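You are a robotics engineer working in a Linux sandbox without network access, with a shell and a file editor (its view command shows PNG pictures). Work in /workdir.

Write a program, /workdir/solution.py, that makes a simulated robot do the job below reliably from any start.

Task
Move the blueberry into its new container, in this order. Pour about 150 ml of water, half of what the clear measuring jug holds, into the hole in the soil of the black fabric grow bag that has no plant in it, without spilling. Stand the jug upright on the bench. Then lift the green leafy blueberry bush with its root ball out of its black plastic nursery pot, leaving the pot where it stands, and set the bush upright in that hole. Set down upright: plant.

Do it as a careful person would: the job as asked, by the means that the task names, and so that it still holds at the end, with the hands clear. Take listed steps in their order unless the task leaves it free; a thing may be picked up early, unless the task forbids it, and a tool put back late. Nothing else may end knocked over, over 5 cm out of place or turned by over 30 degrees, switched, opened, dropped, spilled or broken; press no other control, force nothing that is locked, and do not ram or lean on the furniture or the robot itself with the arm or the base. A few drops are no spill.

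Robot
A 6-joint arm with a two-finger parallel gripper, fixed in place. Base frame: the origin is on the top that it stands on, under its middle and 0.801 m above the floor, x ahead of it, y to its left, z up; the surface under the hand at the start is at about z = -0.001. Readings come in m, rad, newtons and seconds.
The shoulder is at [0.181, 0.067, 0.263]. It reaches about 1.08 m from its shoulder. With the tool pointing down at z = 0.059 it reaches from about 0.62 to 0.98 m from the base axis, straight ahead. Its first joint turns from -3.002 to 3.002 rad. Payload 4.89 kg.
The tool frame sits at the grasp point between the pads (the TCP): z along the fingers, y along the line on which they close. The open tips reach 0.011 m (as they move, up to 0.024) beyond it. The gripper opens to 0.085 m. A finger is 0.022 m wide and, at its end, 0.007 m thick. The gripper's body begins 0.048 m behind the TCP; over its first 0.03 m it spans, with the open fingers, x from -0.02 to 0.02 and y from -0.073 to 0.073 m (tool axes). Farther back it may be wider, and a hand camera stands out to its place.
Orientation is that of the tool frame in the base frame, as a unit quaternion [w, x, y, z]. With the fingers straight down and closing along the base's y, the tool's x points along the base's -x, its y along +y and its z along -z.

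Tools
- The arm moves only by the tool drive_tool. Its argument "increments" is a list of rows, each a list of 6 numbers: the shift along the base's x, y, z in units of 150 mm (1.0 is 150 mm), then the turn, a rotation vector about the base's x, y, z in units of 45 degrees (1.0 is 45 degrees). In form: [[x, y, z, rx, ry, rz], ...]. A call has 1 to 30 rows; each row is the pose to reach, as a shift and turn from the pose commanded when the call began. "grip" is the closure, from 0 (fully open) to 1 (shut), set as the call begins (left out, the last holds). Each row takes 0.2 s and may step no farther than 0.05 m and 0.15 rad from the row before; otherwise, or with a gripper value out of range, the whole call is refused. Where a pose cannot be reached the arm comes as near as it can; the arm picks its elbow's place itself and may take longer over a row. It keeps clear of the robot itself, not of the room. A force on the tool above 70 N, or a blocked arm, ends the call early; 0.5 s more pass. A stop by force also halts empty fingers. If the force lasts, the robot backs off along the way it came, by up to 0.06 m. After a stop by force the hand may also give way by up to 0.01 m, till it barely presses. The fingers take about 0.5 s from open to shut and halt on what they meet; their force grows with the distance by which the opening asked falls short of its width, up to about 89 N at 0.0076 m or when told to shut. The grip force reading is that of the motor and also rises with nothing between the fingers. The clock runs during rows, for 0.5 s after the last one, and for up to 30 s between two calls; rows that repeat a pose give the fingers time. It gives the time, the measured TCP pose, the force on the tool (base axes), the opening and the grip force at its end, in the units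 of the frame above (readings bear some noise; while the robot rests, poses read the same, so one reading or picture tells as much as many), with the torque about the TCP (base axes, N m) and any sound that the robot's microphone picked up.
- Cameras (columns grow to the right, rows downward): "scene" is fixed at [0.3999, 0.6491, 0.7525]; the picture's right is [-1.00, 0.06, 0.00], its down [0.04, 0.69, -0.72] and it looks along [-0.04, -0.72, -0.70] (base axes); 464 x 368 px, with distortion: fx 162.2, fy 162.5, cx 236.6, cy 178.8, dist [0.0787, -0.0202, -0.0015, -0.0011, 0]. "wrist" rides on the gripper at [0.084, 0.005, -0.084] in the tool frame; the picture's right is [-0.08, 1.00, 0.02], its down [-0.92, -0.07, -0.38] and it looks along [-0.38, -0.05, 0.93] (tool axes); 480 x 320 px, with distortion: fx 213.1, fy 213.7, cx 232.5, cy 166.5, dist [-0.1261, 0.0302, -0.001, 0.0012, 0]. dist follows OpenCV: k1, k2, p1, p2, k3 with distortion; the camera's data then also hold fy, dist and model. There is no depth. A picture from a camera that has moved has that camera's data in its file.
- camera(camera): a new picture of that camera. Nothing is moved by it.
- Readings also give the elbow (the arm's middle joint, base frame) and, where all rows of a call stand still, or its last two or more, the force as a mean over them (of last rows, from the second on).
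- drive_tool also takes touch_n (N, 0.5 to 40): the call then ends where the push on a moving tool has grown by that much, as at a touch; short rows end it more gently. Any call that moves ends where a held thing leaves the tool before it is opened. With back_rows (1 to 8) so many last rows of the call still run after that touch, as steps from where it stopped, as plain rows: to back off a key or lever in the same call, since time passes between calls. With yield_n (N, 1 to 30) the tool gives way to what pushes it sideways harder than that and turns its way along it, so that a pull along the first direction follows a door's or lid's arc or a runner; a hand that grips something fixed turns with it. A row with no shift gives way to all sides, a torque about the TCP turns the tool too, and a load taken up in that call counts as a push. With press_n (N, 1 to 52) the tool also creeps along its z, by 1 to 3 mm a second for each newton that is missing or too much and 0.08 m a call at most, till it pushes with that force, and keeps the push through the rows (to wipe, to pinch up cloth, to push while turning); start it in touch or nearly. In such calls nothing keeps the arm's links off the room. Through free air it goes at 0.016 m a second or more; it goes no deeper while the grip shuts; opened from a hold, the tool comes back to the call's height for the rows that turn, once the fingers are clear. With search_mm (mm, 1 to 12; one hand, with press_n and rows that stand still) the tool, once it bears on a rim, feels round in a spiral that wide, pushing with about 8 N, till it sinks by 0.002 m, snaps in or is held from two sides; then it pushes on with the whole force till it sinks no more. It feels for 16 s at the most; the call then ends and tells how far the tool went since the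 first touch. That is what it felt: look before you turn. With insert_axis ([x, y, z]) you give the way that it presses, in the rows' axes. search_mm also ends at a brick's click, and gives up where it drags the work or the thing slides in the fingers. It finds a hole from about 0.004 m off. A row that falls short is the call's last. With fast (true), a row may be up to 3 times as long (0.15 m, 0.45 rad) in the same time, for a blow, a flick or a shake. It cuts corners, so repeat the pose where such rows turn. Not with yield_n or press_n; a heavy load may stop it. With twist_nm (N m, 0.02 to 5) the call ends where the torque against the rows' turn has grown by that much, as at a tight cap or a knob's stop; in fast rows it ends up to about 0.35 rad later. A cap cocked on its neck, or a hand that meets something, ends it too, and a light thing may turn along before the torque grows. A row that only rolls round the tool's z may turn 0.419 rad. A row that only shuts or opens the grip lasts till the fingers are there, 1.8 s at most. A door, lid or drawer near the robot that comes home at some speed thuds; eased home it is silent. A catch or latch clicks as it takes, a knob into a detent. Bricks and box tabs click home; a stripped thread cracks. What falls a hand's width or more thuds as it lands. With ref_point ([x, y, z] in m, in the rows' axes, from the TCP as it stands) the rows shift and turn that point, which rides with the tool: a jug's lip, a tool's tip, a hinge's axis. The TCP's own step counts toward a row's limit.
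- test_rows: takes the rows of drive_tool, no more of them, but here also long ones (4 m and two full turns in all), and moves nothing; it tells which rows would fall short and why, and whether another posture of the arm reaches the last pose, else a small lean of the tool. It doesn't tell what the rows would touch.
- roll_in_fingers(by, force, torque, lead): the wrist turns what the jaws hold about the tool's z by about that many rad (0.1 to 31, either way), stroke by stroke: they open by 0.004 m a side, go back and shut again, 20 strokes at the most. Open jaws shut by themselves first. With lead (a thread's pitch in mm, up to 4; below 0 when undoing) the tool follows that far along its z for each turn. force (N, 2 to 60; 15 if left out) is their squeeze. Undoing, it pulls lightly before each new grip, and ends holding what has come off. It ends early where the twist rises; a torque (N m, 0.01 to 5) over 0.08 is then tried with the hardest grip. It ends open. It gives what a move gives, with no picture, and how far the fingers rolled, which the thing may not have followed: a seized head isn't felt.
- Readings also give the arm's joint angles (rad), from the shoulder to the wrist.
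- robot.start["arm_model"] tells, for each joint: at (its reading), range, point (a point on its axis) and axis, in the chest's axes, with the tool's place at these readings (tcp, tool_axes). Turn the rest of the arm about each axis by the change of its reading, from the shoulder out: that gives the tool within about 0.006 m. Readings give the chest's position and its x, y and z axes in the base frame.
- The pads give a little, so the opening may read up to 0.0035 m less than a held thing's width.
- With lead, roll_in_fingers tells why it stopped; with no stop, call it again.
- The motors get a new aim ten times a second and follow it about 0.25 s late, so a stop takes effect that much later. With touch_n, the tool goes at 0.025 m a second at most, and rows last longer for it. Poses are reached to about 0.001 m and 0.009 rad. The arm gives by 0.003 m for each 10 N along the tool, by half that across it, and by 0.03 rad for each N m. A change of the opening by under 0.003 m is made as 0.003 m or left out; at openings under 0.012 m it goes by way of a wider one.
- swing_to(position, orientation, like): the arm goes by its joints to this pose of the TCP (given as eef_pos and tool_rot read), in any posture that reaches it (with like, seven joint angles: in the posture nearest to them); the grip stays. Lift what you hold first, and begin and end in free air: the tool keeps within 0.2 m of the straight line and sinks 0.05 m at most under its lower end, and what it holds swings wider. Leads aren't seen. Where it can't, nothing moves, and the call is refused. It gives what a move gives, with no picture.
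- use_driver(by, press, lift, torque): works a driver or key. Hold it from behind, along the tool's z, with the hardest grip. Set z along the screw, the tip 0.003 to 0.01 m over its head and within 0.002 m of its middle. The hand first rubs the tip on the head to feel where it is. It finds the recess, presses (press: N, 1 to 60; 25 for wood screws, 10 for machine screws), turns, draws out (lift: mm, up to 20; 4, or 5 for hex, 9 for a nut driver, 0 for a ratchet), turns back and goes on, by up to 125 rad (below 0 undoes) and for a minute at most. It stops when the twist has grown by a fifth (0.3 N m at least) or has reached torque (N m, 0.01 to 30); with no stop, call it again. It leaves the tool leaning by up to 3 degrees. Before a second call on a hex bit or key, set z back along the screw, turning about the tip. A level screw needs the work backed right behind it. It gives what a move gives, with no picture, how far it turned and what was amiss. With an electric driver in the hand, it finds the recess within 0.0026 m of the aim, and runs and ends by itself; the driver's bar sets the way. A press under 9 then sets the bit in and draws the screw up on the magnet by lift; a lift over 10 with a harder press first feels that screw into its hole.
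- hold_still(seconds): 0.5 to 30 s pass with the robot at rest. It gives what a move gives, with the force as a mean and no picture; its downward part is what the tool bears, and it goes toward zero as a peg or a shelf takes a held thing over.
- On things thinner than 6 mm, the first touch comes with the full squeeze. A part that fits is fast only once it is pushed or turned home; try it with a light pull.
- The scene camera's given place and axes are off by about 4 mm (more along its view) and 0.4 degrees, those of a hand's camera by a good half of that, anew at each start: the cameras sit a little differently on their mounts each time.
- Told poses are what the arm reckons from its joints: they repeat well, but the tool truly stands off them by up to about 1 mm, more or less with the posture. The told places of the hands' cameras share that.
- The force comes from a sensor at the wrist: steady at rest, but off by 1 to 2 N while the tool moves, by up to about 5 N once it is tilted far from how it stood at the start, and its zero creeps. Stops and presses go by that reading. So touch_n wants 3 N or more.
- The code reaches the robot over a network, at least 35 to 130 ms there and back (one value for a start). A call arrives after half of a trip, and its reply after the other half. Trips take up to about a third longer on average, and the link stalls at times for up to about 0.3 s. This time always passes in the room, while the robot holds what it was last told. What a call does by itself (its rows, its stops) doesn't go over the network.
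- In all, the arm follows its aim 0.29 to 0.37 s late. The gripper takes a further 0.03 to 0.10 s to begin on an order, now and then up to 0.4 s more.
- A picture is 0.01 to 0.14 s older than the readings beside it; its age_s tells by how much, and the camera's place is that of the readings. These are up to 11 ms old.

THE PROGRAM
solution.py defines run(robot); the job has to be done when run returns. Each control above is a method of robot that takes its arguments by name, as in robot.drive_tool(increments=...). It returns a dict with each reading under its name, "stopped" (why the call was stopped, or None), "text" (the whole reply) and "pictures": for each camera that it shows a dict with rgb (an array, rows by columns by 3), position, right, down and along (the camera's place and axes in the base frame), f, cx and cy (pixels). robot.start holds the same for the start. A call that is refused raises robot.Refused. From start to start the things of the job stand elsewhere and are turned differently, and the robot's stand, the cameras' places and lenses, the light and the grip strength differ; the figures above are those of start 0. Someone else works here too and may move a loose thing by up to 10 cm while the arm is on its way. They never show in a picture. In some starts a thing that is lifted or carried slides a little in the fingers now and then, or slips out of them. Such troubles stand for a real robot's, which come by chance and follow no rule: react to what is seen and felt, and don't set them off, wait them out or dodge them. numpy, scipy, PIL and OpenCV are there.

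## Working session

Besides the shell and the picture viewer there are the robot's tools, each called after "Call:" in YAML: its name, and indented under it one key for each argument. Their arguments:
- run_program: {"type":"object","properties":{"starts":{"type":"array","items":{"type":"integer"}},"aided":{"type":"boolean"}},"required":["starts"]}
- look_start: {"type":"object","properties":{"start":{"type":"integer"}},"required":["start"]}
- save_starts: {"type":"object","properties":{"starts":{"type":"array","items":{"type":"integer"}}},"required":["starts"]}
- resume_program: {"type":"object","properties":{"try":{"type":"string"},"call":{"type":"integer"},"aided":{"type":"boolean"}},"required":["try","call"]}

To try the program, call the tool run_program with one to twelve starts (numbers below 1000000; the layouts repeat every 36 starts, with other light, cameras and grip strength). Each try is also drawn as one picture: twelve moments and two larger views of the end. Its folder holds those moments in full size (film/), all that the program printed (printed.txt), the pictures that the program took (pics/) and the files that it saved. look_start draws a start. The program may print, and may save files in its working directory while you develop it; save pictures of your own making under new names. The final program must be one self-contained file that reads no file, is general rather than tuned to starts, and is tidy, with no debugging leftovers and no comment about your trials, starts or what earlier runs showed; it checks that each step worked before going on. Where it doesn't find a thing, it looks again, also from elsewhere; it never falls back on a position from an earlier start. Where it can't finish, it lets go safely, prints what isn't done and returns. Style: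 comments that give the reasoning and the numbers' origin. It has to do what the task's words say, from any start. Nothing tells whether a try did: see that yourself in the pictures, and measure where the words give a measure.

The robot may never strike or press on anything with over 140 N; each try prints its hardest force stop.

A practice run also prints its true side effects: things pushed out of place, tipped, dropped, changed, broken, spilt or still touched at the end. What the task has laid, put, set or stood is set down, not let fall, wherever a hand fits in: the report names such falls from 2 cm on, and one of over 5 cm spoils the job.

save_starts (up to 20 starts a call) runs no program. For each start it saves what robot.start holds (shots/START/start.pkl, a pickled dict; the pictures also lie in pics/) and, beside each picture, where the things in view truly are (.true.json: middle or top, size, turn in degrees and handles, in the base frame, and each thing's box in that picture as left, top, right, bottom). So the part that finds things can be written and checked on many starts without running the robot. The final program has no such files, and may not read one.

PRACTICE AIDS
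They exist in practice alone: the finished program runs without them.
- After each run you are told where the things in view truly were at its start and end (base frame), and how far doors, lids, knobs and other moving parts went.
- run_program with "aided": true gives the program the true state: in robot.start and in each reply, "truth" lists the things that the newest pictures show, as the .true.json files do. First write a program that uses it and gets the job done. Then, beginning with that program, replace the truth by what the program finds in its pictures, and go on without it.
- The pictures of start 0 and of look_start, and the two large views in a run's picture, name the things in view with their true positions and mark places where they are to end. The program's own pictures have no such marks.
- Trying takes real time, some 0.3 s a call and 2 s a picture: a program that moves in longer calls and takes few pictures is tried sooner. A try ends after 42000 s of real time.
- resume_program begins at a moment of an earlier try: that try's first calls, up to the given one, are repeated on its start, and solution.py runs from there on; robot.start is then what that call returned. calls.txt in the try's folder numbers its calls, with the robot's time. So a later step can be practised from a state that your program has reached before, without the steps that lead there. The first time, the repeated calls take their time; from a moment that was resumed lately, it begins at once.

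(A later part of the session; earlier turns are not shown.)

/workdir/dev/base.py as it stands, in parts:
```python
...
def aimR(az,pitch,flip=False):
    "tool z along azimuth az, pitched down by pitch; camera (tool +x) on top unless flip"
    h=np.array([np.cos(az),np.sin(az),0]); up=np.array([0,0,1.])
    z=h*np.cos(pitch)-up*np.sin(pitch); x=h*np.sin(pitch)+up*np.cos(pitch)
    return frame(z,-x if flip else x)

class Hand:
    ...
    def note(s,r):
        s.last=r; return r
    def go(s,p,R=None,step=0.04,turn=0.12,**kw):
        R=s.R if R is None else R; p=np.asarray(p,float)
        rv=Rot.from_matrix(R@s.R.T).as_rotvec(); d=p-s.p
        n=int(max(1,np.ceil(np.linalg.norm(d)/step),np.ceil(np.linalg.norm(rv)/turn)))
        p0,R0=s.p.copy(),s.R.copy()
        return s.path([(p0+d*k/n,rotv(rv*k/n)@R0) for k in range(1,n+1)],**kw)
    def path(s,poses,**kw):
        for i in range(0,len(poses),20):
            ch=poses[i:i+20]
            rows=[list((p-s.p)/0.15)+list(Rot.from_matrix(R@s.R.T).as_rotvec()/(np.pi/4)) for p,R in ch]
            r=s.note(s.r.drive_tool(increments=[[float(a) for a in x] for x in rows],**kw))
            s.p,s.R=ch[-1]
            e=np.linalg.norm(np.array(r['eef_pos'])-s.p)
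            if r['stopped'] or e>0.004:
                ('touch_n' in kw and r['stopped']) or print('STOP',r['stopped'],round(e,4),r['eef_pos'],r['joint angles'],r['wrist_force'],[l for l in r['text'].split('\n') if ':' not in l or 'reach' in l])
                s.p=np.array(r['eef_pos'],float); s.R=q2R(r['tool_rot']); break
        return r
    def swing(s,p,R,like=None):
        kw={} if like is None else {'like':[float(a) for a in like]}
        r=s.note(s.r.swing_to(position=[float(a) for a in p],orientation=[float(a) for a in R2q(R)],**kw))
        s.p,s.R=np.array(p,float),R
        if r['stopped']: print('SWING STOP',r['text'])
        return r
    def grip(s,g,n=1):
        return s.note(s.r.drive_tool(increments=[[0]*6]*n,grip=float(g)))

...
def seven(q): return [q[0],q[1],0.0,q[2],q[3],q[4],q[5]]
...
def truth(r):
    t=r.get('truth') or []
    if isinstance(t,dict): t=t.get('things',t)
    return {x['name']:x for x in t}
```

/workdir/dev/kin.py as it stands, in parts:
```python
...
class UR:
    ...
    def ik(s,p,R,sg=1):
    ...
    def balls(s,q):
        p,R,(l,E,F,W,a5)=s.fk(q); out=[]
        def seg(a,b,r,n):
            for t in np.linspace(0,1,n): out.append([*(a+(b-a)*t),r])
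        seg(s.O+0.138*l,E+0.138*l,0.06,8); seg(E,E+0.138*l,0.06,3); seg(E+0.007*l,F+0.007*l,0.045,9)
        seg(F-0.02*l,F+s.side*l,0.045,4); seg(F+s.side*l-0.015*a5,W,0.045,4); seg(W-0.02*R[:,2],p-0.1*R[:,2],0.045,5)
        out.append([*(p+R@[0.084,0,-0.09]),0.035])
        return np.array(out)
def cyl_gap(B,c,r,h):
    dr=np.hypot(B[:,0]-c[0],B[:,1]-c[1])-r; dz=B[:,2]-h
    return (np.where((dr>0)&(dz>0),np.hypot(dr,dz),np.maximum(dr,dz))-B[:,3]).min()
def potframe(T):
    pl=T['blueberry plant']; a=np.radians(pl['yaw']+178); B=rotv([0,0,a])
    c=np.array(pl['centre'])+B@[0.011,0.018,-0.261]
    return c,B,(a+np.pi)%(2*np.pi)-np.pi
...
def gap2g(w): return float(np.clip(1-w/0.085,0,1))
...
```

View /workdir/dev/a.png

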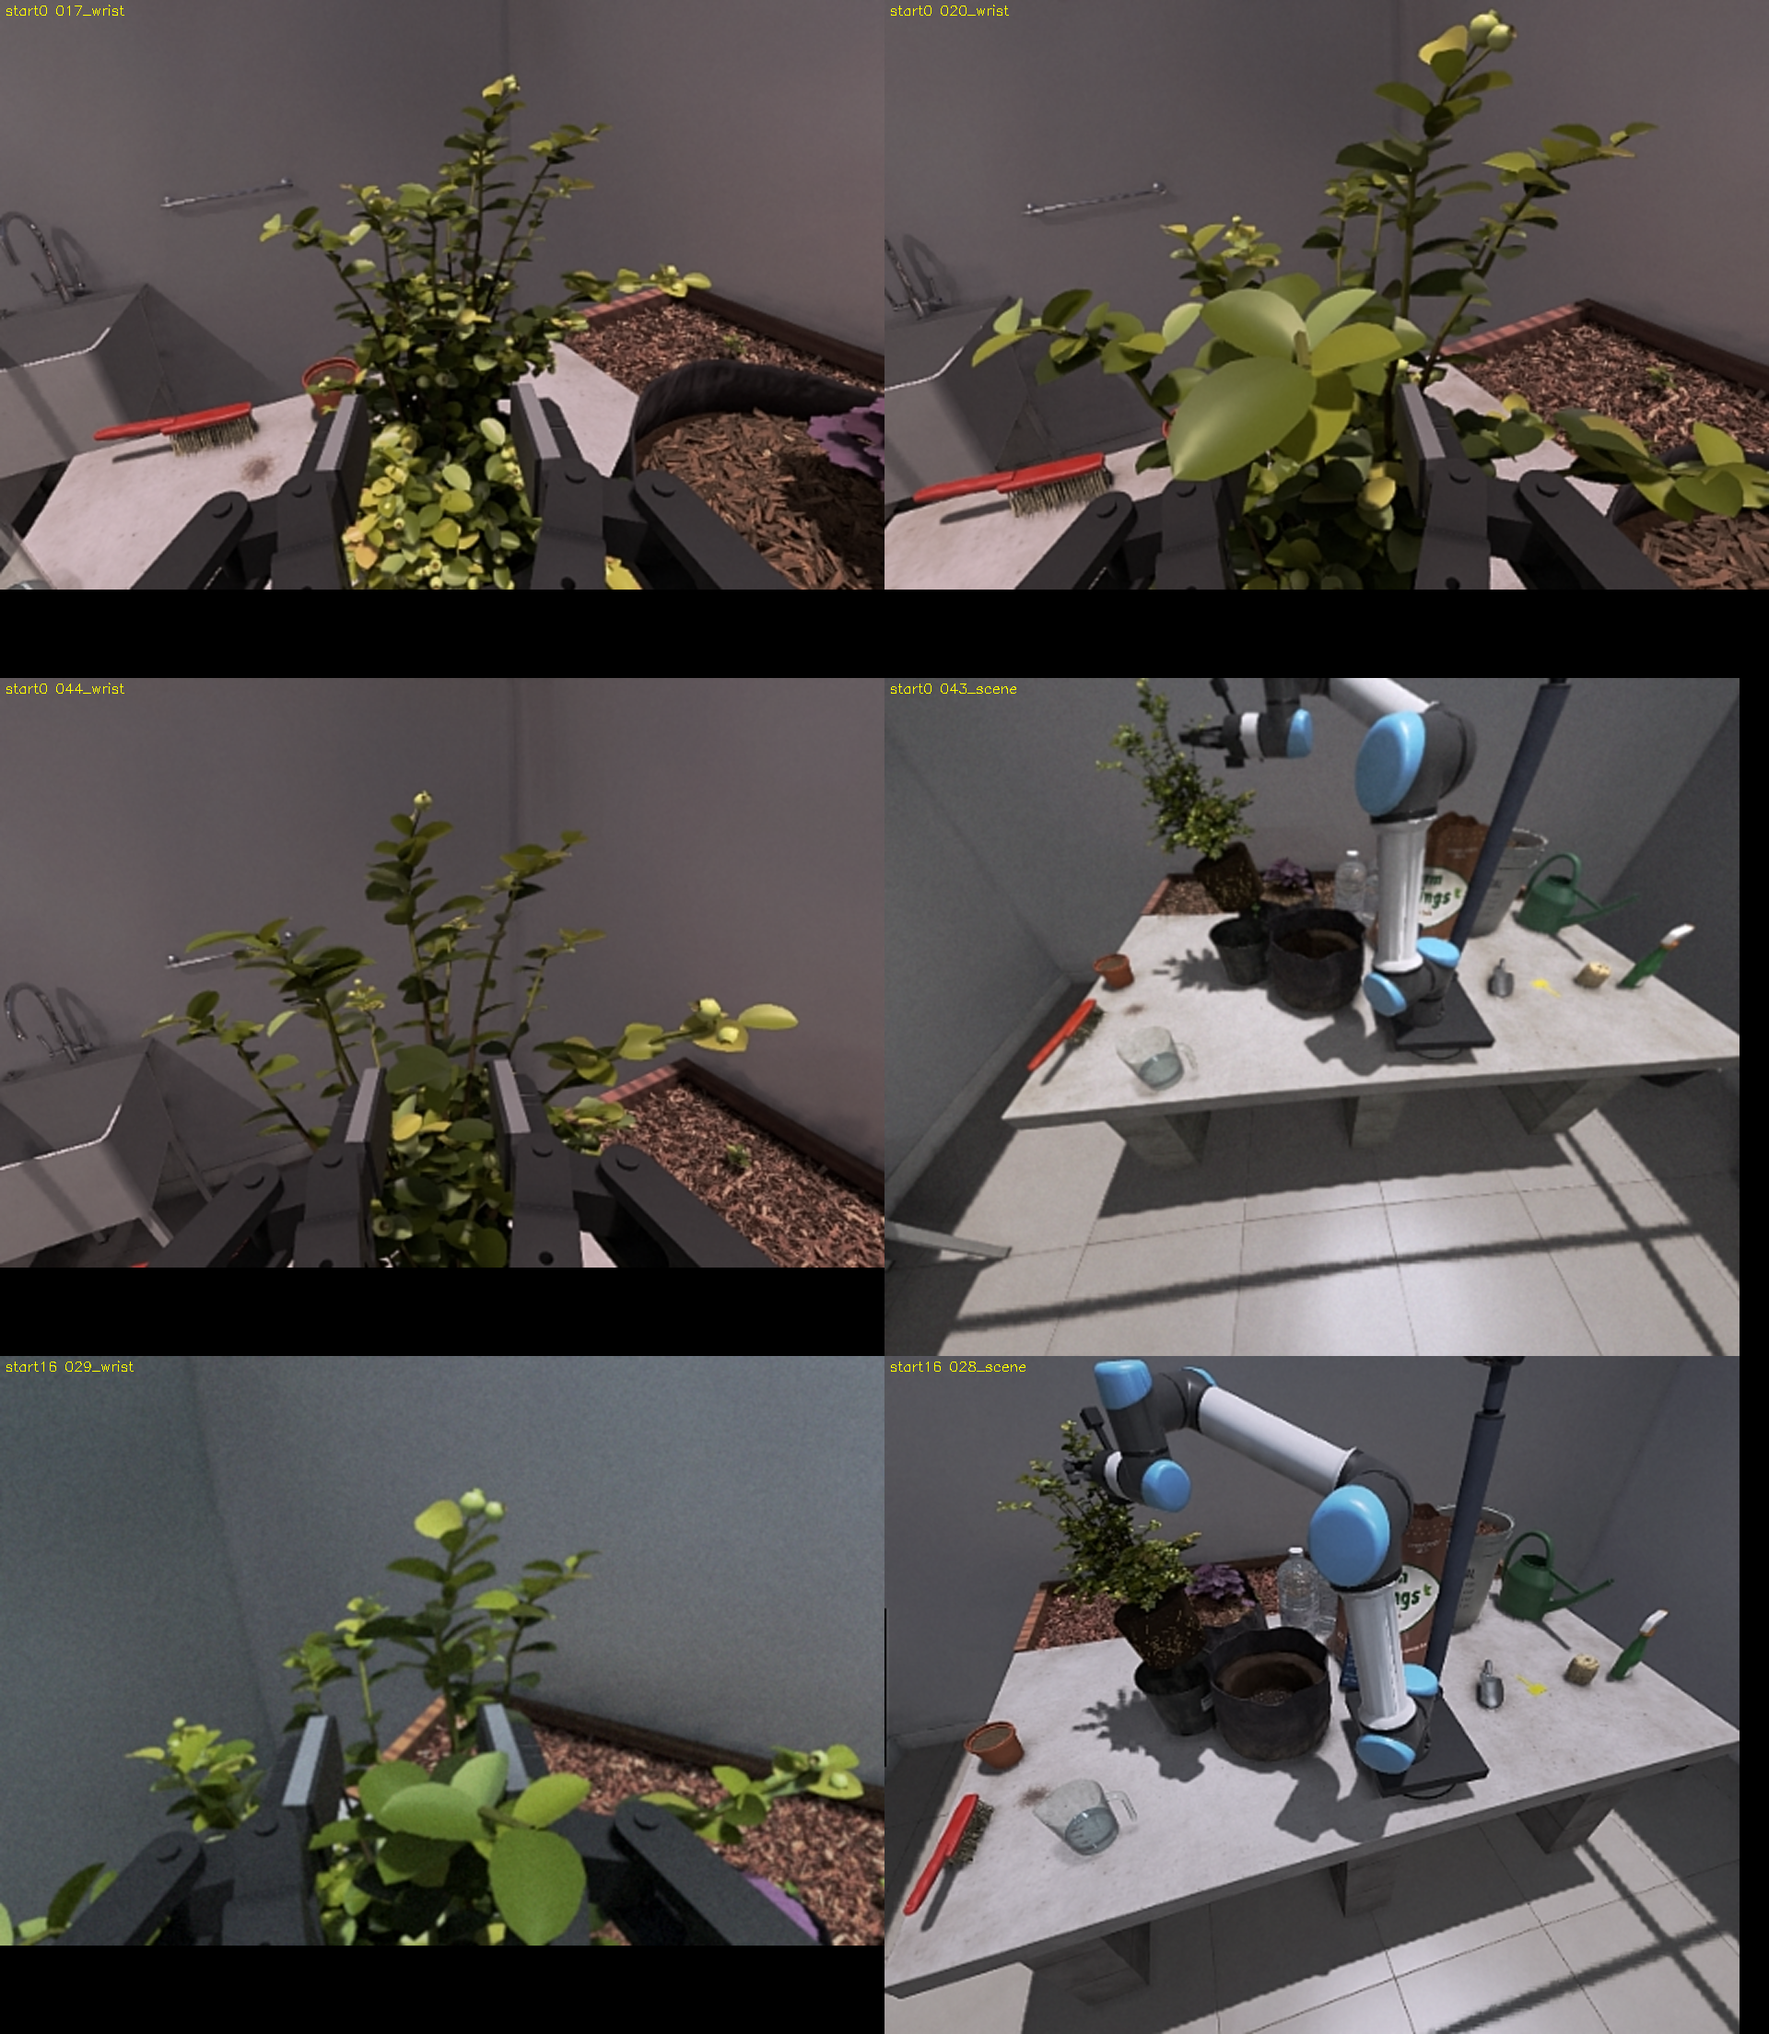

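```bash
cd /workdir && cat >> dev/kin.py <<'E'
EEF=[0.4202,0.4529,0.4391,0.434,0.5285,0.4766,0.5324,0.4736,0.5651,0.294,0.499,0.4534,0.3532,0.4142,0.1794,0.3808,0.1733,0.2735,0.5237,0.3952,0.473,0.2547,0.3272,0.2052,0.384,0.571,0.1475,0.6241,0.6049,0.3057,0.4472,0.5429,0.5083,0.4293,0.5444,0.4458]
def startno(robot): return int(np.argmin(np.abs(np.array(EEF)-robot.start['eef_pos'][0])))
def wr(r): return np.r_[r.get('mean force',r['wrist_force']),r['moment']]
E
cat > dev/ex6.py <<'E'
def run(robot):
    np.set_printoptions(precision=3,suppress=True,linewidth=250)
    T=truth(robot.start); h=Hand(robot); u=UR(robot.start)
    pot,B,a0=potframe(T)
    an={0:-90,3:-75,16:-60,31:-45,6:-30,12:-15,13:0,24:15}[startno(robot)]
    az=np.radians(an)+a0; d=np.array([np.cos(az),np.sin(az),0]); R=aimR(az,0.05 if an<-70 else 0.2)
    R0=aimR(-0.3,0.17); p=np.array([0.55,-0.15,0.55])
    h.swing(p,R0,seven(u.ik(p,R0,-1)))
    h.go(pot-0.2*d+[0,0,0.55],R,grip=0.97); robot.camera(camera='wrist')
    log=[]; f=open('log.txt','w')
    for z in (0.46,0.43,0.40,0.37,0.34,0.31,0.28,0.25,0.22):
        T2=truth(h.last); pot,_,_=potframe(T2); c0=np.array(T2['blueberry plant']['centre'])
        p0=pot-0.2*d+[0,0,z]; q=u.ik(p0,R,-1)
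        if q is None or cyl_gap(u.balls(q),T['open grow bag']['centre'],0.18,0.246)<-0.005: print('skip',an,z,file=f); continue
        h.go(p0,R); w0=wr(h.last)
        h.go(pot+0.03*d+[0,0,z],touch_n=2.5,step=0.02)
        print('z',z,'touch at %.3f'%((h.p-pot)@d+0.024),file=f)
        while (h.p-pot)@d<0.03:
            r=h.go(h.p+0.006*d); w=wr(r)-w0; pl=truth(r)['blueberry plant']; c=np.array(pl['centre'])
            Ft=R.T@w[:3]; Mt=R.T@w[3:]
            print('   tip %.3f'%((h.p-pot)@d+0.024),'Ft',np.round(Ft,1),'Mt',np.round(Mt,2),'plant',np.round((c-c0)*1000),pl['yaw'],pl['tilt'],file=f)
            if np.linalg.norm(c-c0)>0.007 or np.linalg.norm(w[:3])>12: break
        h.go(p0,step=0.015)
    f.close()
E
cat dev/base.py dev/kin.py dev/ex6.py > solution.py
```

```text
(no output)
```

Call:
run_program:
  starts: [0,3,16,31,6,12,13,24]
  aided: true

```text
start 0: the program ran to its end; ended at 7 s after 3 calls; force stops 0; side effects: none; picture: runs/009_start0/film.png
truly, at the start (base frame, m): measuring jug middle [0.791, 0.129, 0.072], turned 176.0 degrees; open grow bag middle [0.355, -0.256, 0.076], turned -178.0 degrees; potting bench top [0.127, -0.35, -0.001], turned -178.0 degrees; blueberry plant middle [0.692, -0.417, 0.26], turned -178.0 degrees; planting hole top [0.355, -0.255, 0.04], turned -178.0 degrees; grow bag rim middle [0.354, -0.256, 0.193]
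truly, at the end (base frame, m): measuring jug middle [0.791, 0.129, 0.072], turned 176.0 degrees; open grow bag middle [0.355, -0.256, 0.076], turned -178.0 degrees; potting bench top [0.127, -0.35, -0.001], turned -178.0 degrees; blueberry plant middle [0.692, -0.417, 0.26], turned -178.0 degrees

start 3: the program ran to its end; ended at 120 s after 71 calls; force stops 0; side effects: none; picture: runs/009_start3/film.png
truly, at the start (base frame, m): measuring jug middle [0.968, -0.043, 0.068], turned -45.0 degrees; open grow bag middle [0.378, -0.239, 0.072], turned -178.0 degrees; potting bench top [0.149, -0.329, -0.005], turned -178.0 degrees; blueberry plant middle [0.712, -0.404, 0.255], turned -178.0 degrees; planting hole top [0.378, -0.238, 0.036], turned -178.0 degrees; grow bag rim middle [0.377, -0.239, 0.188]
truly, at the end (base frame, m): measuring jug middle [0.968, -0.043, 0.068], turned -45.0 degrees; open grow bag middle [0.378, -0.239, 0.072], turned -178.0 degrees; blueberry plant middle [0.718, -0.411, 0.255], turned 173.0 degrees; black nursery pot middle [0.731, -0.394, 0.088], turned -130.0 degrees; grow bag rim middle [0.377, -0.239, 0.188]
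STOP None 0.0044 [0.7282, -0.3712, 0.3061] [-0.442, 0.674, 0.0, 1.361, 0.368, -2.435, 0.068] [-4.6, 7.0, 4.3] []
STOP stopped in row 4: the held thing left the tool; the commanded pose is now the measured one 0.1439 [0.7177, -0.3358, 0.304] [-0.396, 0.635, 0.0, 1.438, 0.417, -2.477, 0.063] [-2.8, -1.7, -1.3] []
STOP None 0.005 [0.7003, -0.2791, 0.246] [-0.312, 0.665, 0.0, 1.567, 0.576, -2.562, 0.072] [-1.6, 8.4, 1.8] []
STOP stopped in row 3: the held thing left the tool; the commanded pose is now the measured one 0.0518 [0.69, -0.2495, 0.2435] [-0.267, 0.649, 0.0, 1.604, 0.583, -2.609, 0.084] [-0.1, -1.0, -1.9] []
STOP None 0.0042 [0.6951, -0.2545, 0.215] [-0.274, 0.7, 0.0, 1.604, 0.644, -2.601, 0.077] [-2.2, 6.9, 1.0] []

start 16: the program ran to its end; ended at 116 s after 62 calls; force stops 0; side effects: the hand isn't clear of blueberry; picture: runs/009_start16/film.png
truly, at the start (base frame, m): measuring jug middle [0.807, 0.031, 0.069], turned -177.0 degrees; open grow bag middle [0.36, -0.243, 0.074], turned -176.0 degrees; potting bench top [0.134, -0.344, -0.003], turned -176.0 degrees; blueberry plant middle [0.701, -0.395, 0.257], turned -176.0 degrees; planting hole top [0.359, -0.243, 0.037], turned -176.0 degrees; bottle cap middle [0.201, -0.708, 0.318], turned -141.0 degrees; sack top middle [-0.104, -0.604, 0.329]; grow bag rim middle [0.359, -0.243, 0.19]; pouch top middle [0.021, -0.41, 0.124]
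truly, at the end (base frame, m): measuring jug middle [0.807, 0.031, 0.069], turned -177.0 degrees; open grow bag middle [0.36, -0.243, 0.074], turned -176.0 degrees; potting bench top [0.134, -0.344, -0.003], turned -176.0 degrees; blueberry plant middle [0.711, -0.398, 0.257], turned -174.0 degrees; black nursery pot middle [0.721, -0.377, 0.09], turned -121.0 degrees; grow bag rim middle [0.359, -0.243, 0.19]; planted grow bag middle [0.517, -0.631, 0.161], turned -176.0 degrees
STOP stopped in row 4: the held thing left the tool; the commanded pose is now the measured one 0.1067 [0.672, -0.2955, 0.3362] [-0.466, 0.363, 0.0, 1.679, 0.236, -2.101, 0.126] [0.5, -2.7, -0.3] []
STOP None 0.0048 [0.6582, -0.2699, 0.2789] [-0.426, 0.401, 0.0, 1.799, 0.394, -2.15, 0.134] [-6.8, 6.0, 6.4] []
STOP None 0.0049 [0.6197, -0.2099, 0.2734] [-0.332, 0.325, 0.0, 1.929, 0.424, -2.239, 0.166] [0.4, -3.1, -0.8] []
STOP None 0.0056 [0.6516, -0.2622, 0.2171] [-0.421, 0.482, 0.0, 1.874, 0.541, -2.147, 0.133] [-8.5, 10.1, 7.2] []
STOP stopped in row 4: the held thing left the tool; the commanded pose is now the measured one 0.0306 [0.6321, -0.2333, 0.2151] [-0.377, 0.445, 0.0, 1.943, 0.567, -2.189, 0.143] [-0.3, -2.9, -0.7] []

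start 31: the program ran to its end; ended at 107 s after 65 calls; force stops 0; side effects: grow bag/rim is still touched; picture: runs/009_start31/film.png
truly, at the start (base frame, m): measuring jug middle [0.614, 0.045, 0.072], turned -124.0 degrees; open grow bag middle [0.363, -0.267, 0.076], turned 179.0 degrees; potting bench top [0.129, -0.347, -0.001], turned 179.0 degrees; blueberry plant middle [0.689, -0.45, 0.259], turned 179.0 degrees; grow bag rim middle [0.362, -0.267, 0.192]
truly, at the end (base frame, m): measuring jug middle [0.614, 0.045, 0.072], turned -124.0 degrees; open grow bag middle [0.363, -0.267, 0.076], turned 179.0 degrees; potting bench top [0.129, -0.347, -0.001], turned 179.0 degrees; blueberry plant middle [0.688, -0.46, 0.259], turned -170.0 degrees; black nursery pot middle [0.698, -0.441, 0.092], turned -124.0 degrees; grow bag rim middle [0.362, -0.267, 0.192]; planted grow bag middle [0.484, -0.668, 0.163], turned 179.0 degrees
STOP stopped in row 4: the held thing left the tool; the commanded pose is now the measured one 0.139 [0.6555, -0.3913, 0.4279] [-0.738, 0.258, 0.0, 1.569, 0.054, -1.663, 0.021] [-1.2, -2.2, -0.8] []
STOP stopped in row 4: the held thing left the tool; the commanded pose is now the measured one 0.1378 [0.6585, -0.3911, 0.3992] [-0.731, 0.284, 0.0, 1.613, 0.124, -1.676, 0.021] [-1.1, -2.5, -0.3] []
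STOP stopped in row 3: the held thing left the tool; the commanded pose is now the measured one 0.0482 [0.5942, -0.3278, 0.2776] [-0.721, 0.241, 0.0, 2.028, 0.501, -1.682, 0.021] [-1.3, -2.5, -0.2] []

start 6: the program ran to its end; ended at 92 s after 51 calls; force stops 0; side effects: none; picture: runs/009_start6/film.png
truly, at the start (base frame, m): measuring jug middle [0.92, 0.146, 0.066], turned -73.0 degrees; open grow bag middle [0.436, -0.252, 0.071], turned -175.0 degrees; potting bench top [0.213, -0.357, -0.006], turned -175.0 degrees; blueberry plant middle [0.78, -0.398, 0.254], turned -175.0 degrees; planting hole top [0.435, -0.252, 0.034], turned -175.0 degrees; grow bag rim middle [0.435, -0.253, 0.187]
truly, at the end (base frame, m): measuring jug middle [0.92, 0.146, 0.066], turned -73.0 degrees; open grow bag middle [0.436, -0.252, 0.071], turned -175.0 degrees; blueberry plant middle [0.786, -0.414, 0.254], turned -165.0 degrees; grow bag rim middle [0.435, -0.253, 0.187]; black nursery pot middle [0.791, -0.394, 0.087], turned -114.0 degrees; planted grow bag middle [0.601, -0.637, 0.158], turned -175.0 degrees; large plant saucer middle [0.6, -0.639, 0.006], turned -175.0 degrees

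start 12: the program ran to its end; ended at 82 s after 46 calls; force stops 0; side effects: none; picture: runs/009_start12/film.png
truly, at the start (base frame, m): measuring jug middle [0.815, 0.173, 0.071], turned 73.0 degrees; open grow bag middle [0.459, -0.213, 0.075], turned -174.0 degrees; potting bench top [0.238, -0.323, -0.002], turned -174.0 degrees; blueberry plant middle [0.806, -0.351, 0.259], turned -174.0 degrees; planting hole top [0.458, -0.213, 0.039], turned -174.0 degrees; bottle cap middle [0.35, -0.751, 0.319], turned -157.0 degrees; bottle cap middle [0.182, -0.723, 0.319], turned 154.0 degrees; grow bag rim middle [0.458, -0.213, 0.192]; sack top middle [0.011, -0.593, 0.33]; pouch top middle [0.128, -0.394, 0.125]; full water bottle middle [0.35, -0.751, 0.161], turned -157.0 degrees; part-used water bottle middle [0.182, -0.723, 0.161], turned 154.0 degrees
truly, at the end (base frame, m): measuring jug middle [0.815, 0.173, 0.071], turned 73.0 degrees; open grow bag middle [0.459, -0.213, 0.075], turned -174.0 degrees; potting bench top [0.238, -0.323, -0.002], turned -174.0 degrees; blueberry plant middle [0.811, -0.354, 0.259], turned -167.0 degrees; grow bag rim middle [0.458, -0.213, 0.192]; black nursery pot middle [0.817, -0.334, 0.092], turned -117.0 degrees; planted grow bag middle [0.632, -0.594, 0.162], turned -174.0 degrees; large plant saucer middle [0.632, -0.596, 0.01], turned -174.0 degrees
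STOP stopped in row 4: the held thing left the tool; the commanded pose is now the measured one 0.0759 [0.6962, -0.3057, 0.4277] [-0.855, 0.255, 0.0, 1.58, 0.014, -0.923, -0.152] [1.0, 2.9, 0.8] []
STOP stopped in row 2: the held thing left the tool; the commanded pose is now the measured one 0.118 [0.7375, -0.3159, 0.3975] [-0.806, 0.368, 0.0, 1.506, 0.059, -0.97, -0.138] [0.8, 3.5, -0.3] []
STOP None 0.0045 [0.764, -0.3241, 0.3103] [-0.777, 0.504, 0.0, 1.536, 0.225, -1.009, -0.141] [-9.6, 3.8, 8.6] []
STOP stopped in row 3: the held thing left the tool; the commanded pose is now the measured one 0.1153 [0.7356, -0.3176, 0.3072] [-0.812, 0.45, 0.0, 1.635, 0.271, -0.965, -0.141] [0.7, 3.5, 0.3] []

start 13: the program ran to its end; ended at 87 s after 48 calls; force stops 0; side effects: none; picture: runs/009_start13/film.png
truly, at the start (base frame, m): measuring jug middle [0.924, -0.01, 0.068], turned 2.0 degrees; open grow bag middle [0.454, -0.277, 0.073], turned -174.0 degrees; potting bench top [0.232, -0.384, -0.004], turned -174.0 degrees; blueberry plant middle [0.8, -0.418, 0.256], turned -174.0 degrees; planting hole top [0.454, -0.276, 0.036], turned -174.0 degrees; grow bag rim middle [0.453, -0.277, 0.189]
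truly, at the end (base frame, m): measuring jug middle [0.924, -0.01, 0.068], turned 2.0 degrees; open grow bag middle [0.454, -0.276, 0.073], turned -174.0 degrees; blueberry plant middle [0.802, -0.417, 0.255], turned -178.0 degrees; grow bag rim middle [0.453, -0.277, 0.189]; black nursery pot middle [0.815, -0.4, 0.089], turned -122.0 degrees; planted grow bag middle [0.623, -0.66, 0.16], turned -174.0 degrees; large plant saucer middle [0.622, -0.662, 0.007], turned -174.0 degrees
STOP None 0.0049 [0.671, -0.4106, 0.3081] [-1.089, 0.604, 0.0, 1.41, -0.016, -0.457, -0.419] [-9.6, -0.2, 6.6] []
STOP None 0.0047 [0.6178, -0.4118, 0.3029] [-1.18, 0.562, 0.0, 1.508, -0.065, -0.38, -0.531] [0.3, 0.0, 1.5] []

start 24: the program ran to its end; ended at 20 s after 10 calls; force stops 0; side effects: blueberry is still touched; picture: runs/009_start24/film.png
truly, at the start (base frame, m): measuring jug middle [0.728, 0.006, 0.066], turned -52.0 degrees; open grow bag middle [0.429, -0.273, 0.071], turned -175.0 degrees; potting bench top [0.205, -0.376, -0.006], turned -175.0 degrees; blueberry plant middle [0.772, -0.421, 0.254], turned -175.0 degrees; planting hole top [0.429, -0.273, 0.034], turned -175.0 degrees; grow bag rim middle [0.428, -0.273, 0.187]; bottle cap middle [0.283, -0.757, 0.314], turned 174.0 degrees
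truly, at the end (base frame, m): measuring jug middle [0.728, 0.006, 0.066], turned -52.0 degrees; open grow bag middle [0.429, -0.273, 0.071], turned -175.0 degrees; blueberry plant middle [0.721, -0.415, 0.258], turned -163.0 degrees; black nursery pot middle [0.747, -0.39, 0.094], turned -109.0 degrees; grow bag rim middle [0.428, -0.273, 0.187]; planted grow bag middle [0.591, -0.659, 0.158], turned -175.0 degrees
STOP None 0.041 [0.5883, -0.4234, 0.5432] [-1.255, 0.607, 0.0, 0.911, -1.166, -0.211, -1.11] [0.2, 3.0, -2.1] ['out of reach, approached as far as the arm can: row 8 (row 8: joint 4 at its end (1 is at the shoulder); short by 0.041 m and 0.087 rad)']
STOP stopped in row 8: the arm was blocked (forearm on something outside); the commanded pose is now the measured one 0.032 [0.5918, -0.461, 0.2748] [-1.269, 0.969, 0.0, 1.08, -1.093, -0.202, -1.581] [0.2, 2.6, 0.5] ['the forearm leant on something, up to 52 N']
STOP stopped in row 7: the arm was blocked (forearm on something outside); the commanded pose is now the measured one 0.0166 [0.6041, -0.4589, 0.2528] [-1.25, 0.993, 0.0, 1.072, -0.967, -0.188, -1.478] [4.2, 4.0, 3.7] ['the forearm leant on something, up to 47 N']
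```

```bash
cd /workdir; for s in 0 3 16 31 6 12 13 24; do echo == $s; python3 - <<E
import re
for l in open('runs/009_start$s/log.txt'):
    if l.startswith('z') or l.startswith('skip'): print('\n'+l.strip(),end=' | ')
    else:
        m=re.findall(r'\[(.*?)\]',l); import numpy as np
        F=np.array(m[0].split(),float); M=np.array(m[1].split(),float); P=np.array(m[2].split(),float)
        print('%.1f/%d'%(np.linalg.norm(F),np.linalg.norm(P)),end=' ')
        if np.linalg.norm(P)>7 or np.linalg.norm(F)>12: print(l.split()[1],F,M,end='')
print()
E
done
```

```text
== 0

skip -90 0.46 | 
skip -90 0.43 | 
skip -90 0.4 | 
skip -90 0.37 | 
skip -90 0.34 | 
skip -90 0.31 | 
skip -90 0.28 | 
skip -90 0.25 | 
skip -90 0.22 | 
== 3

z 0.46 touch at -0.081 | 11.9/1 3.0/3 4.0/4 5.1/6 5.7/7 5.6/4 5.0/3 5.8/5 7.0/7 8.0/9 -0.021 [ 6.4 -0.8 -4.7] [-0.06 -0.15  0.07]
z 0.43 touch at -0.089 | 3.1/1 4.1/2 3.9/3 4.5/5 4.8/7 -0.059 [-3.3  0.6 -3.5] [-0.01 -0.05 -0.06]
z 0.4 touch at -0.023 | 4.8/3 4.9/6 5.2/10 -0.005 [ 0.6  0.7 -5.1] [0.16 0.05 0.02]
z 0.37 touch at -0.016 | 5.0/2 6.2/5 5.4/9 0.002 [ 0.5  0.4 -5.4] [ 0.11  0.03 -0.  ]
z 0.34 touch at -0.044 | 4.8/2 6.3/5 6.6/10 -0.026 [ 1.   1.5 -6.4] [0.03 0.17 0.02]
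z 0.31 touch at -0.039 | 4.2/1 1.5/2 3.5/0 4.4/0 1.5/2 6.6/4 10.9/6 10.8/9 0.005 [ 5.1  2.3 -9.2] [-0.14 -0.2  -0.04]
z 0.28 touch at -0.096 | 4.4/4 5.7/5 6.0/7 -0.078 [ 0.3 -2.7 -5.4] [-0.01  0.07 -0.02]
z 0.25 touch at -0.107 | 2.6/2 6.5/1 9.9/5 15.1/9 -0.087 [  7.4  -0.6 -13.2] [0.   0.24 0.01]
z 0.22 touch at -0.125 | 8.2/2 8.9/7 -0.117 [ 2.3  0.  -8.6] [ 0.1   0.17 -0.03]
== 16

z 0.46 touch at -0.032 | 5.0/0 5.0/1 2.8/1 3.2/3 6.2/3 6.0/3 7.8/5 8.1/6 9.2/8 0.022 [ 5.8 -1.4 -7. ] [-0.42 -0.35 -0.27]
z 0.43 touch at -0.063 | 2.6/3 6.3/5 6.9/7 -0.045 [ 2.5 -0.1 -6.4] [0.18 0.04 0.11]
z 0.4 touch at -0.021 | 4.7/2 4.7/6 5.7/10 -0.003 [ 0.9  0.4 -5.6] [0.18 0.03 0.02]
z 0.37 touch at -0.015 | 5.6/2 6.1/5 5.9/9 0.003 [ 0.6  0.5 -5.8] [0.08 0.07 0.01]
z 0.34 touch at -0.041 | 5.6/3 8.8/5 8.5/9 -0.023 [ 2.1  0.2 -8.2] [-0.07  0.17  0.04]
z 0.31 touch at -0.002 | 7.2/2 8.2/7 0.010 [ 1.9  0.7 -7.9] [0.15 0.1  0.05]
z 0.28 touch at -0.108 | 9.1/2 12.3/6 -0.101 [  4.    1.1 -11.6] [-0.03  0.22 -0.04]
z 0.25 touch at -0.114 | 10.4/3 8.0/5 8.8/7 -0.096 [ 0.5 -1.8 -8.6] [ 0.    0.06 -0.03]
z 0.22 touch at -0.129 | 5.0/1 8.2/4 2.9/4 16.9/5 -0.111 [  4.    0.8 -16.4] [0.04 0.12 0.05]
== 31

z 0.46 touch at -0.063 | 2.9/1 4.1/3 3.6/6 3.7/5 3.8/3 4.6/6 4.4/8 -0.021 [ 0.4 -1.5 -4.1] [-0.17  0.02 -0.04]
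z 0.43 touch at -0.019 | 5.1/2 4.5/4 4.3/7 5.8/11 0.005 [ 0.3  0.4 -5.8] [0.07 0.15 0.02]
z 0.4 touch at -0.009 | 4.5/2 5.3/3 7.6/7 0.009 [ 2.4 -1.1 -7.1] [-0.12  0.04 -0.02]
z 0.37 touch at -0.021 | 4.4/1 5.2/2 6.6/4 6.7/7 0.003 [ 1.  -1.7 -6.4] [-0.23  0.09 -0.06]
z 0.34 touch at -0.047 | 7.0/2 9.3/7 -0.035 [ 3.4 -0.5 -8.6] [-0.12  0.08 -0.04]
z 0.31 touch at -0.099 | 9.4/2 5.5/1 9.2/3 8.1/2 1.9/1 0.5/1 1.5/1 2.2/1 2.5/1 1.6/1 3.1/1 2.5/1 2.4/2 5.1/1 7.4/1 10.9/5 10.9/7 0.003 [  2.5  -2.3 -10.4] [-0.3  -0.51  0.02]
z 0.28 touch at -0.122 | 3.2/1 4.2/2 3.9/3 11.5/7 -0.098 [ 4.  -6.5 -8.6] [ 0.04  0.01 -0.03]
skip -45 0.25 | 
skip -45 0.22 | 
== 6

z 0.46 touch at -0.107 | 4.6/1 5.2/3 4.7/5 4.4/7 -0.083 [-3.  -1.  -3.1] [-0.07  0.03  0.02]
z 0.43 touch at -0.037 | 3.3/1 4.4/3 4.4/5 4.8/8 -0.013 [ 0.6 -0.6 -4.7] [-0.13 -0.02  0.02]
z 0.4 touch at -0.042 | 3.4/1 2.0/1 2.3/1 3.4/1 5.7/3 5.6/6 5.4/10 0.000 [-1.   0.4 -5.3] [-0.05  0.11  0.02]
z 0.37 touch at -0.039 | 4.5/1 6.4/3 6.6/5 6.3/8 -0.015 [-4.6 -1.2 -4.1] [-0.06  0.14  0.03]
z 0.34 touch at -0.052 | 8.5/3 8.7/7 -0.040 [ 2.9 -0.6 -8.2] [-0.05  0.13 -0.05]
z 0.31 touch at -0.045 | 3.2/1 5.2/0 8.9/3 10.9/8 -0.021 [  4.3  -0.8 -10. ] [-0.15  0.15 -0.04]
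z 0.28 touch at -0.145 | 7.5/4 10.2/8 -0.133 [  0.6  -0.6 -10.2] [-0.08  0.11 -0.03]
skip -30 0.25 | 
skip -30 0.22 | 
== 12

z 0.46 touch at -0.113 | 4.3/3 3.9/5 4.2/7 -0.095 [-0.3  0.8 -4.1] [0.02 0.04 0.01]
z 0.43 touch at -0.069 | 5.3/2 4.2/5 3.7/8 -0.051 [-2.1 -1.3 -2.8] [-0.05  0.05 -0.02]
z 0.4 touch at -0.061 | 4.9/1 4.4/4 6.0/8 -0.043 [-0.9  0.6 -5.9] [ 0.08 -0.02 -0.01]
z 0.37 touch at -0.058 | 4.2/1 5.3/5 6.7/7 -0.040 [-3.2 -1.  -5.8] [-0.04  0.15 -0.  ]
z 0.34 touch at -0.064 | 7.0/3 8.7/7 9.0/12 -0.046 [ 2.8 -0.9 -8.5] [-0.11  0.1  -0.04]
z 0.31 touch at -0.064 | 6.6/2 6.9/2 8.3/3 9.5/4 9.4/6 13.3/9 -0.032 [  5.3   1.5 -12.1] [-0.26 -0.21 -0.21]
z 0.28 touch at -0.139 | 13.1/2 -0.133 [-10.2   2.   -7.9] [ 0.13 -0.16 -0.01]
skip -15 0.25 | 
skip -15 0.22 | 
== 13

z 0.46 touch at -0.084 | 3.5/1 3.6/2 4.8/3 4.4/5 5.6/7 -0.054 [ 0.5  3.2 -4.6] [ 0.11 -0.11 -0.  ]
z 0.43 touch at -0.025 | 4.4/4 4.7/6 5.2/10 -0.007 [-0.3 -0.4 -5.2] [ 0.02  0.07 -0.01]
z 0.4 touch at -0.057 | 4.3/1 5.8/4 5.0/7 -0.039 [ 2.1 -0.8 -4.5] [-0.2   0.12 -0.02]
z 0.37 touch at -0.066 | 6.6/4 9.1/7 -0.054 [ 3.4 -1.  -8.4] [-0.04  0.22 -0.01]
z 0.34 touch at -0.064 | 3.9/3 3.5/4 5.0/7 -0.046 [-0.3 -0.1 -5. ] [ 0.05 -0.14  0.02]
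z 0.31 touch at -0.127 | 7.1/3 11.0/6 12.0/10 -0.113 [  4.   -1.1 -11.3] [-0.08  0.03 -0.01]
z 0.28 touch at -0.090 | 5.4/1 2.0/1 1.5/1 6.1/2 4.8/9 -0.060 [-0.1  2.7 -4. ] [-0.04 -0.12  0.12]
skip 0 0.25 | 
skip 0 0.22 | 
== 24

skip 15 0.46 | 
skip 15 0.43 | 
skip 15 0.4 | 
skip 15 0.37 | 
skip 15 0.34 | 
skip 15 0.31 | 
skip 15 0.28 | 
z 0.25 touch at -0.099 | 2.1/1 3.4/2 5.7/3 3.8/8 -0.075 [ 1.1  0.4 -3.6] [ 0.02  0.24 -0.01]
skip 15 0.22 | 
```

```bash
cd /workdir && cat > dev/ex7.py <<'E'
def run(robot):
    np.set_printoptions(precision=3,suppress=True,linewidth=250)
    T=truth(robot.start); h=Hand(robot); u=UR(robot.start)
    pot,B,a0=potframe(T)
    C=lambda z:np.array([np.interp(z,[0.3,0.35,0.395,0.41,0.425,0.44],[-0.03,-0.036,-0.045,-0.049,-0.056,-0.064]),np.interp(z,[0.3,0.395,0.425],[0.009,0.012,0.016]),z])
    tgt,an,op,pitch={0:(C(0.403),-20,0.016,3),3:(C(0.403),-30,0.025,3),16:(C(0.41),-45,0.02,3),31:(C(0.37),-30,0.02,10),6:(C(0.315),-30,0.02,12),12:(C(0.41),-10,0.02,0)}[startno(robot)]
    az=np.radians(an)+a0; d=np.array([np.cos(az),np.sin(az),0]); R=aimR(az,np.radians(pitch))
    t=pot+B@tgt-0.005*d
    R0=aimR(-0.3,0.17); p=np.array([0.55,-0.15,0.55])
    h.swing(p,R0,seven(u.ik(p,R0,-1)))
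    h.go(t-0.13*d+[0,0,0.1],R); h.go(t-0.1*d,R,grip=gap2g(op)); w0=wr(h.last)
    T0=truth(robot.camera(camera='scene'))
    def s(n):
        r=h.last; T=truth(r); o=''
        for k in ('blueberry plant','black nursery pot'):
            if k in T and k in T0: o+=' | %s %d t%d'%(np.round(1000*(np.array(T[k]['centre'])-T0[k]['centre'])),T[k]['yaw'],T[k]['tilt'])
        w=wr(r)-w0
        print(n,np.round(w[:3],1),np.round(w[3:],2),r['finger_gap'],r['gripper_force'],o)
    h.go(t,touch_n=3.5,step=0.02); s('in'); print('short %.3f'%((t-h.p)@d))
    h.grip(1,2); s('shut')
    c=pot-t; c[2]=0
    for dz in (0.01,0.01,0.02,0.04,0.08,0.1):
        h.go(h.p+[0,0,dz],step=0.01); s('lift')
    h.note(robot.hold_still(seconds=8)); s('wait')
    robot.camera(camera='wrist')
E
sed -i 's/or e>0.004:/or e>0.012 or "out of reach" in r["text"]:/' dev/base.py
cat dev/base.py dev/kin.py dev/ex7.py > solution.py
```

```text
(no output)
```

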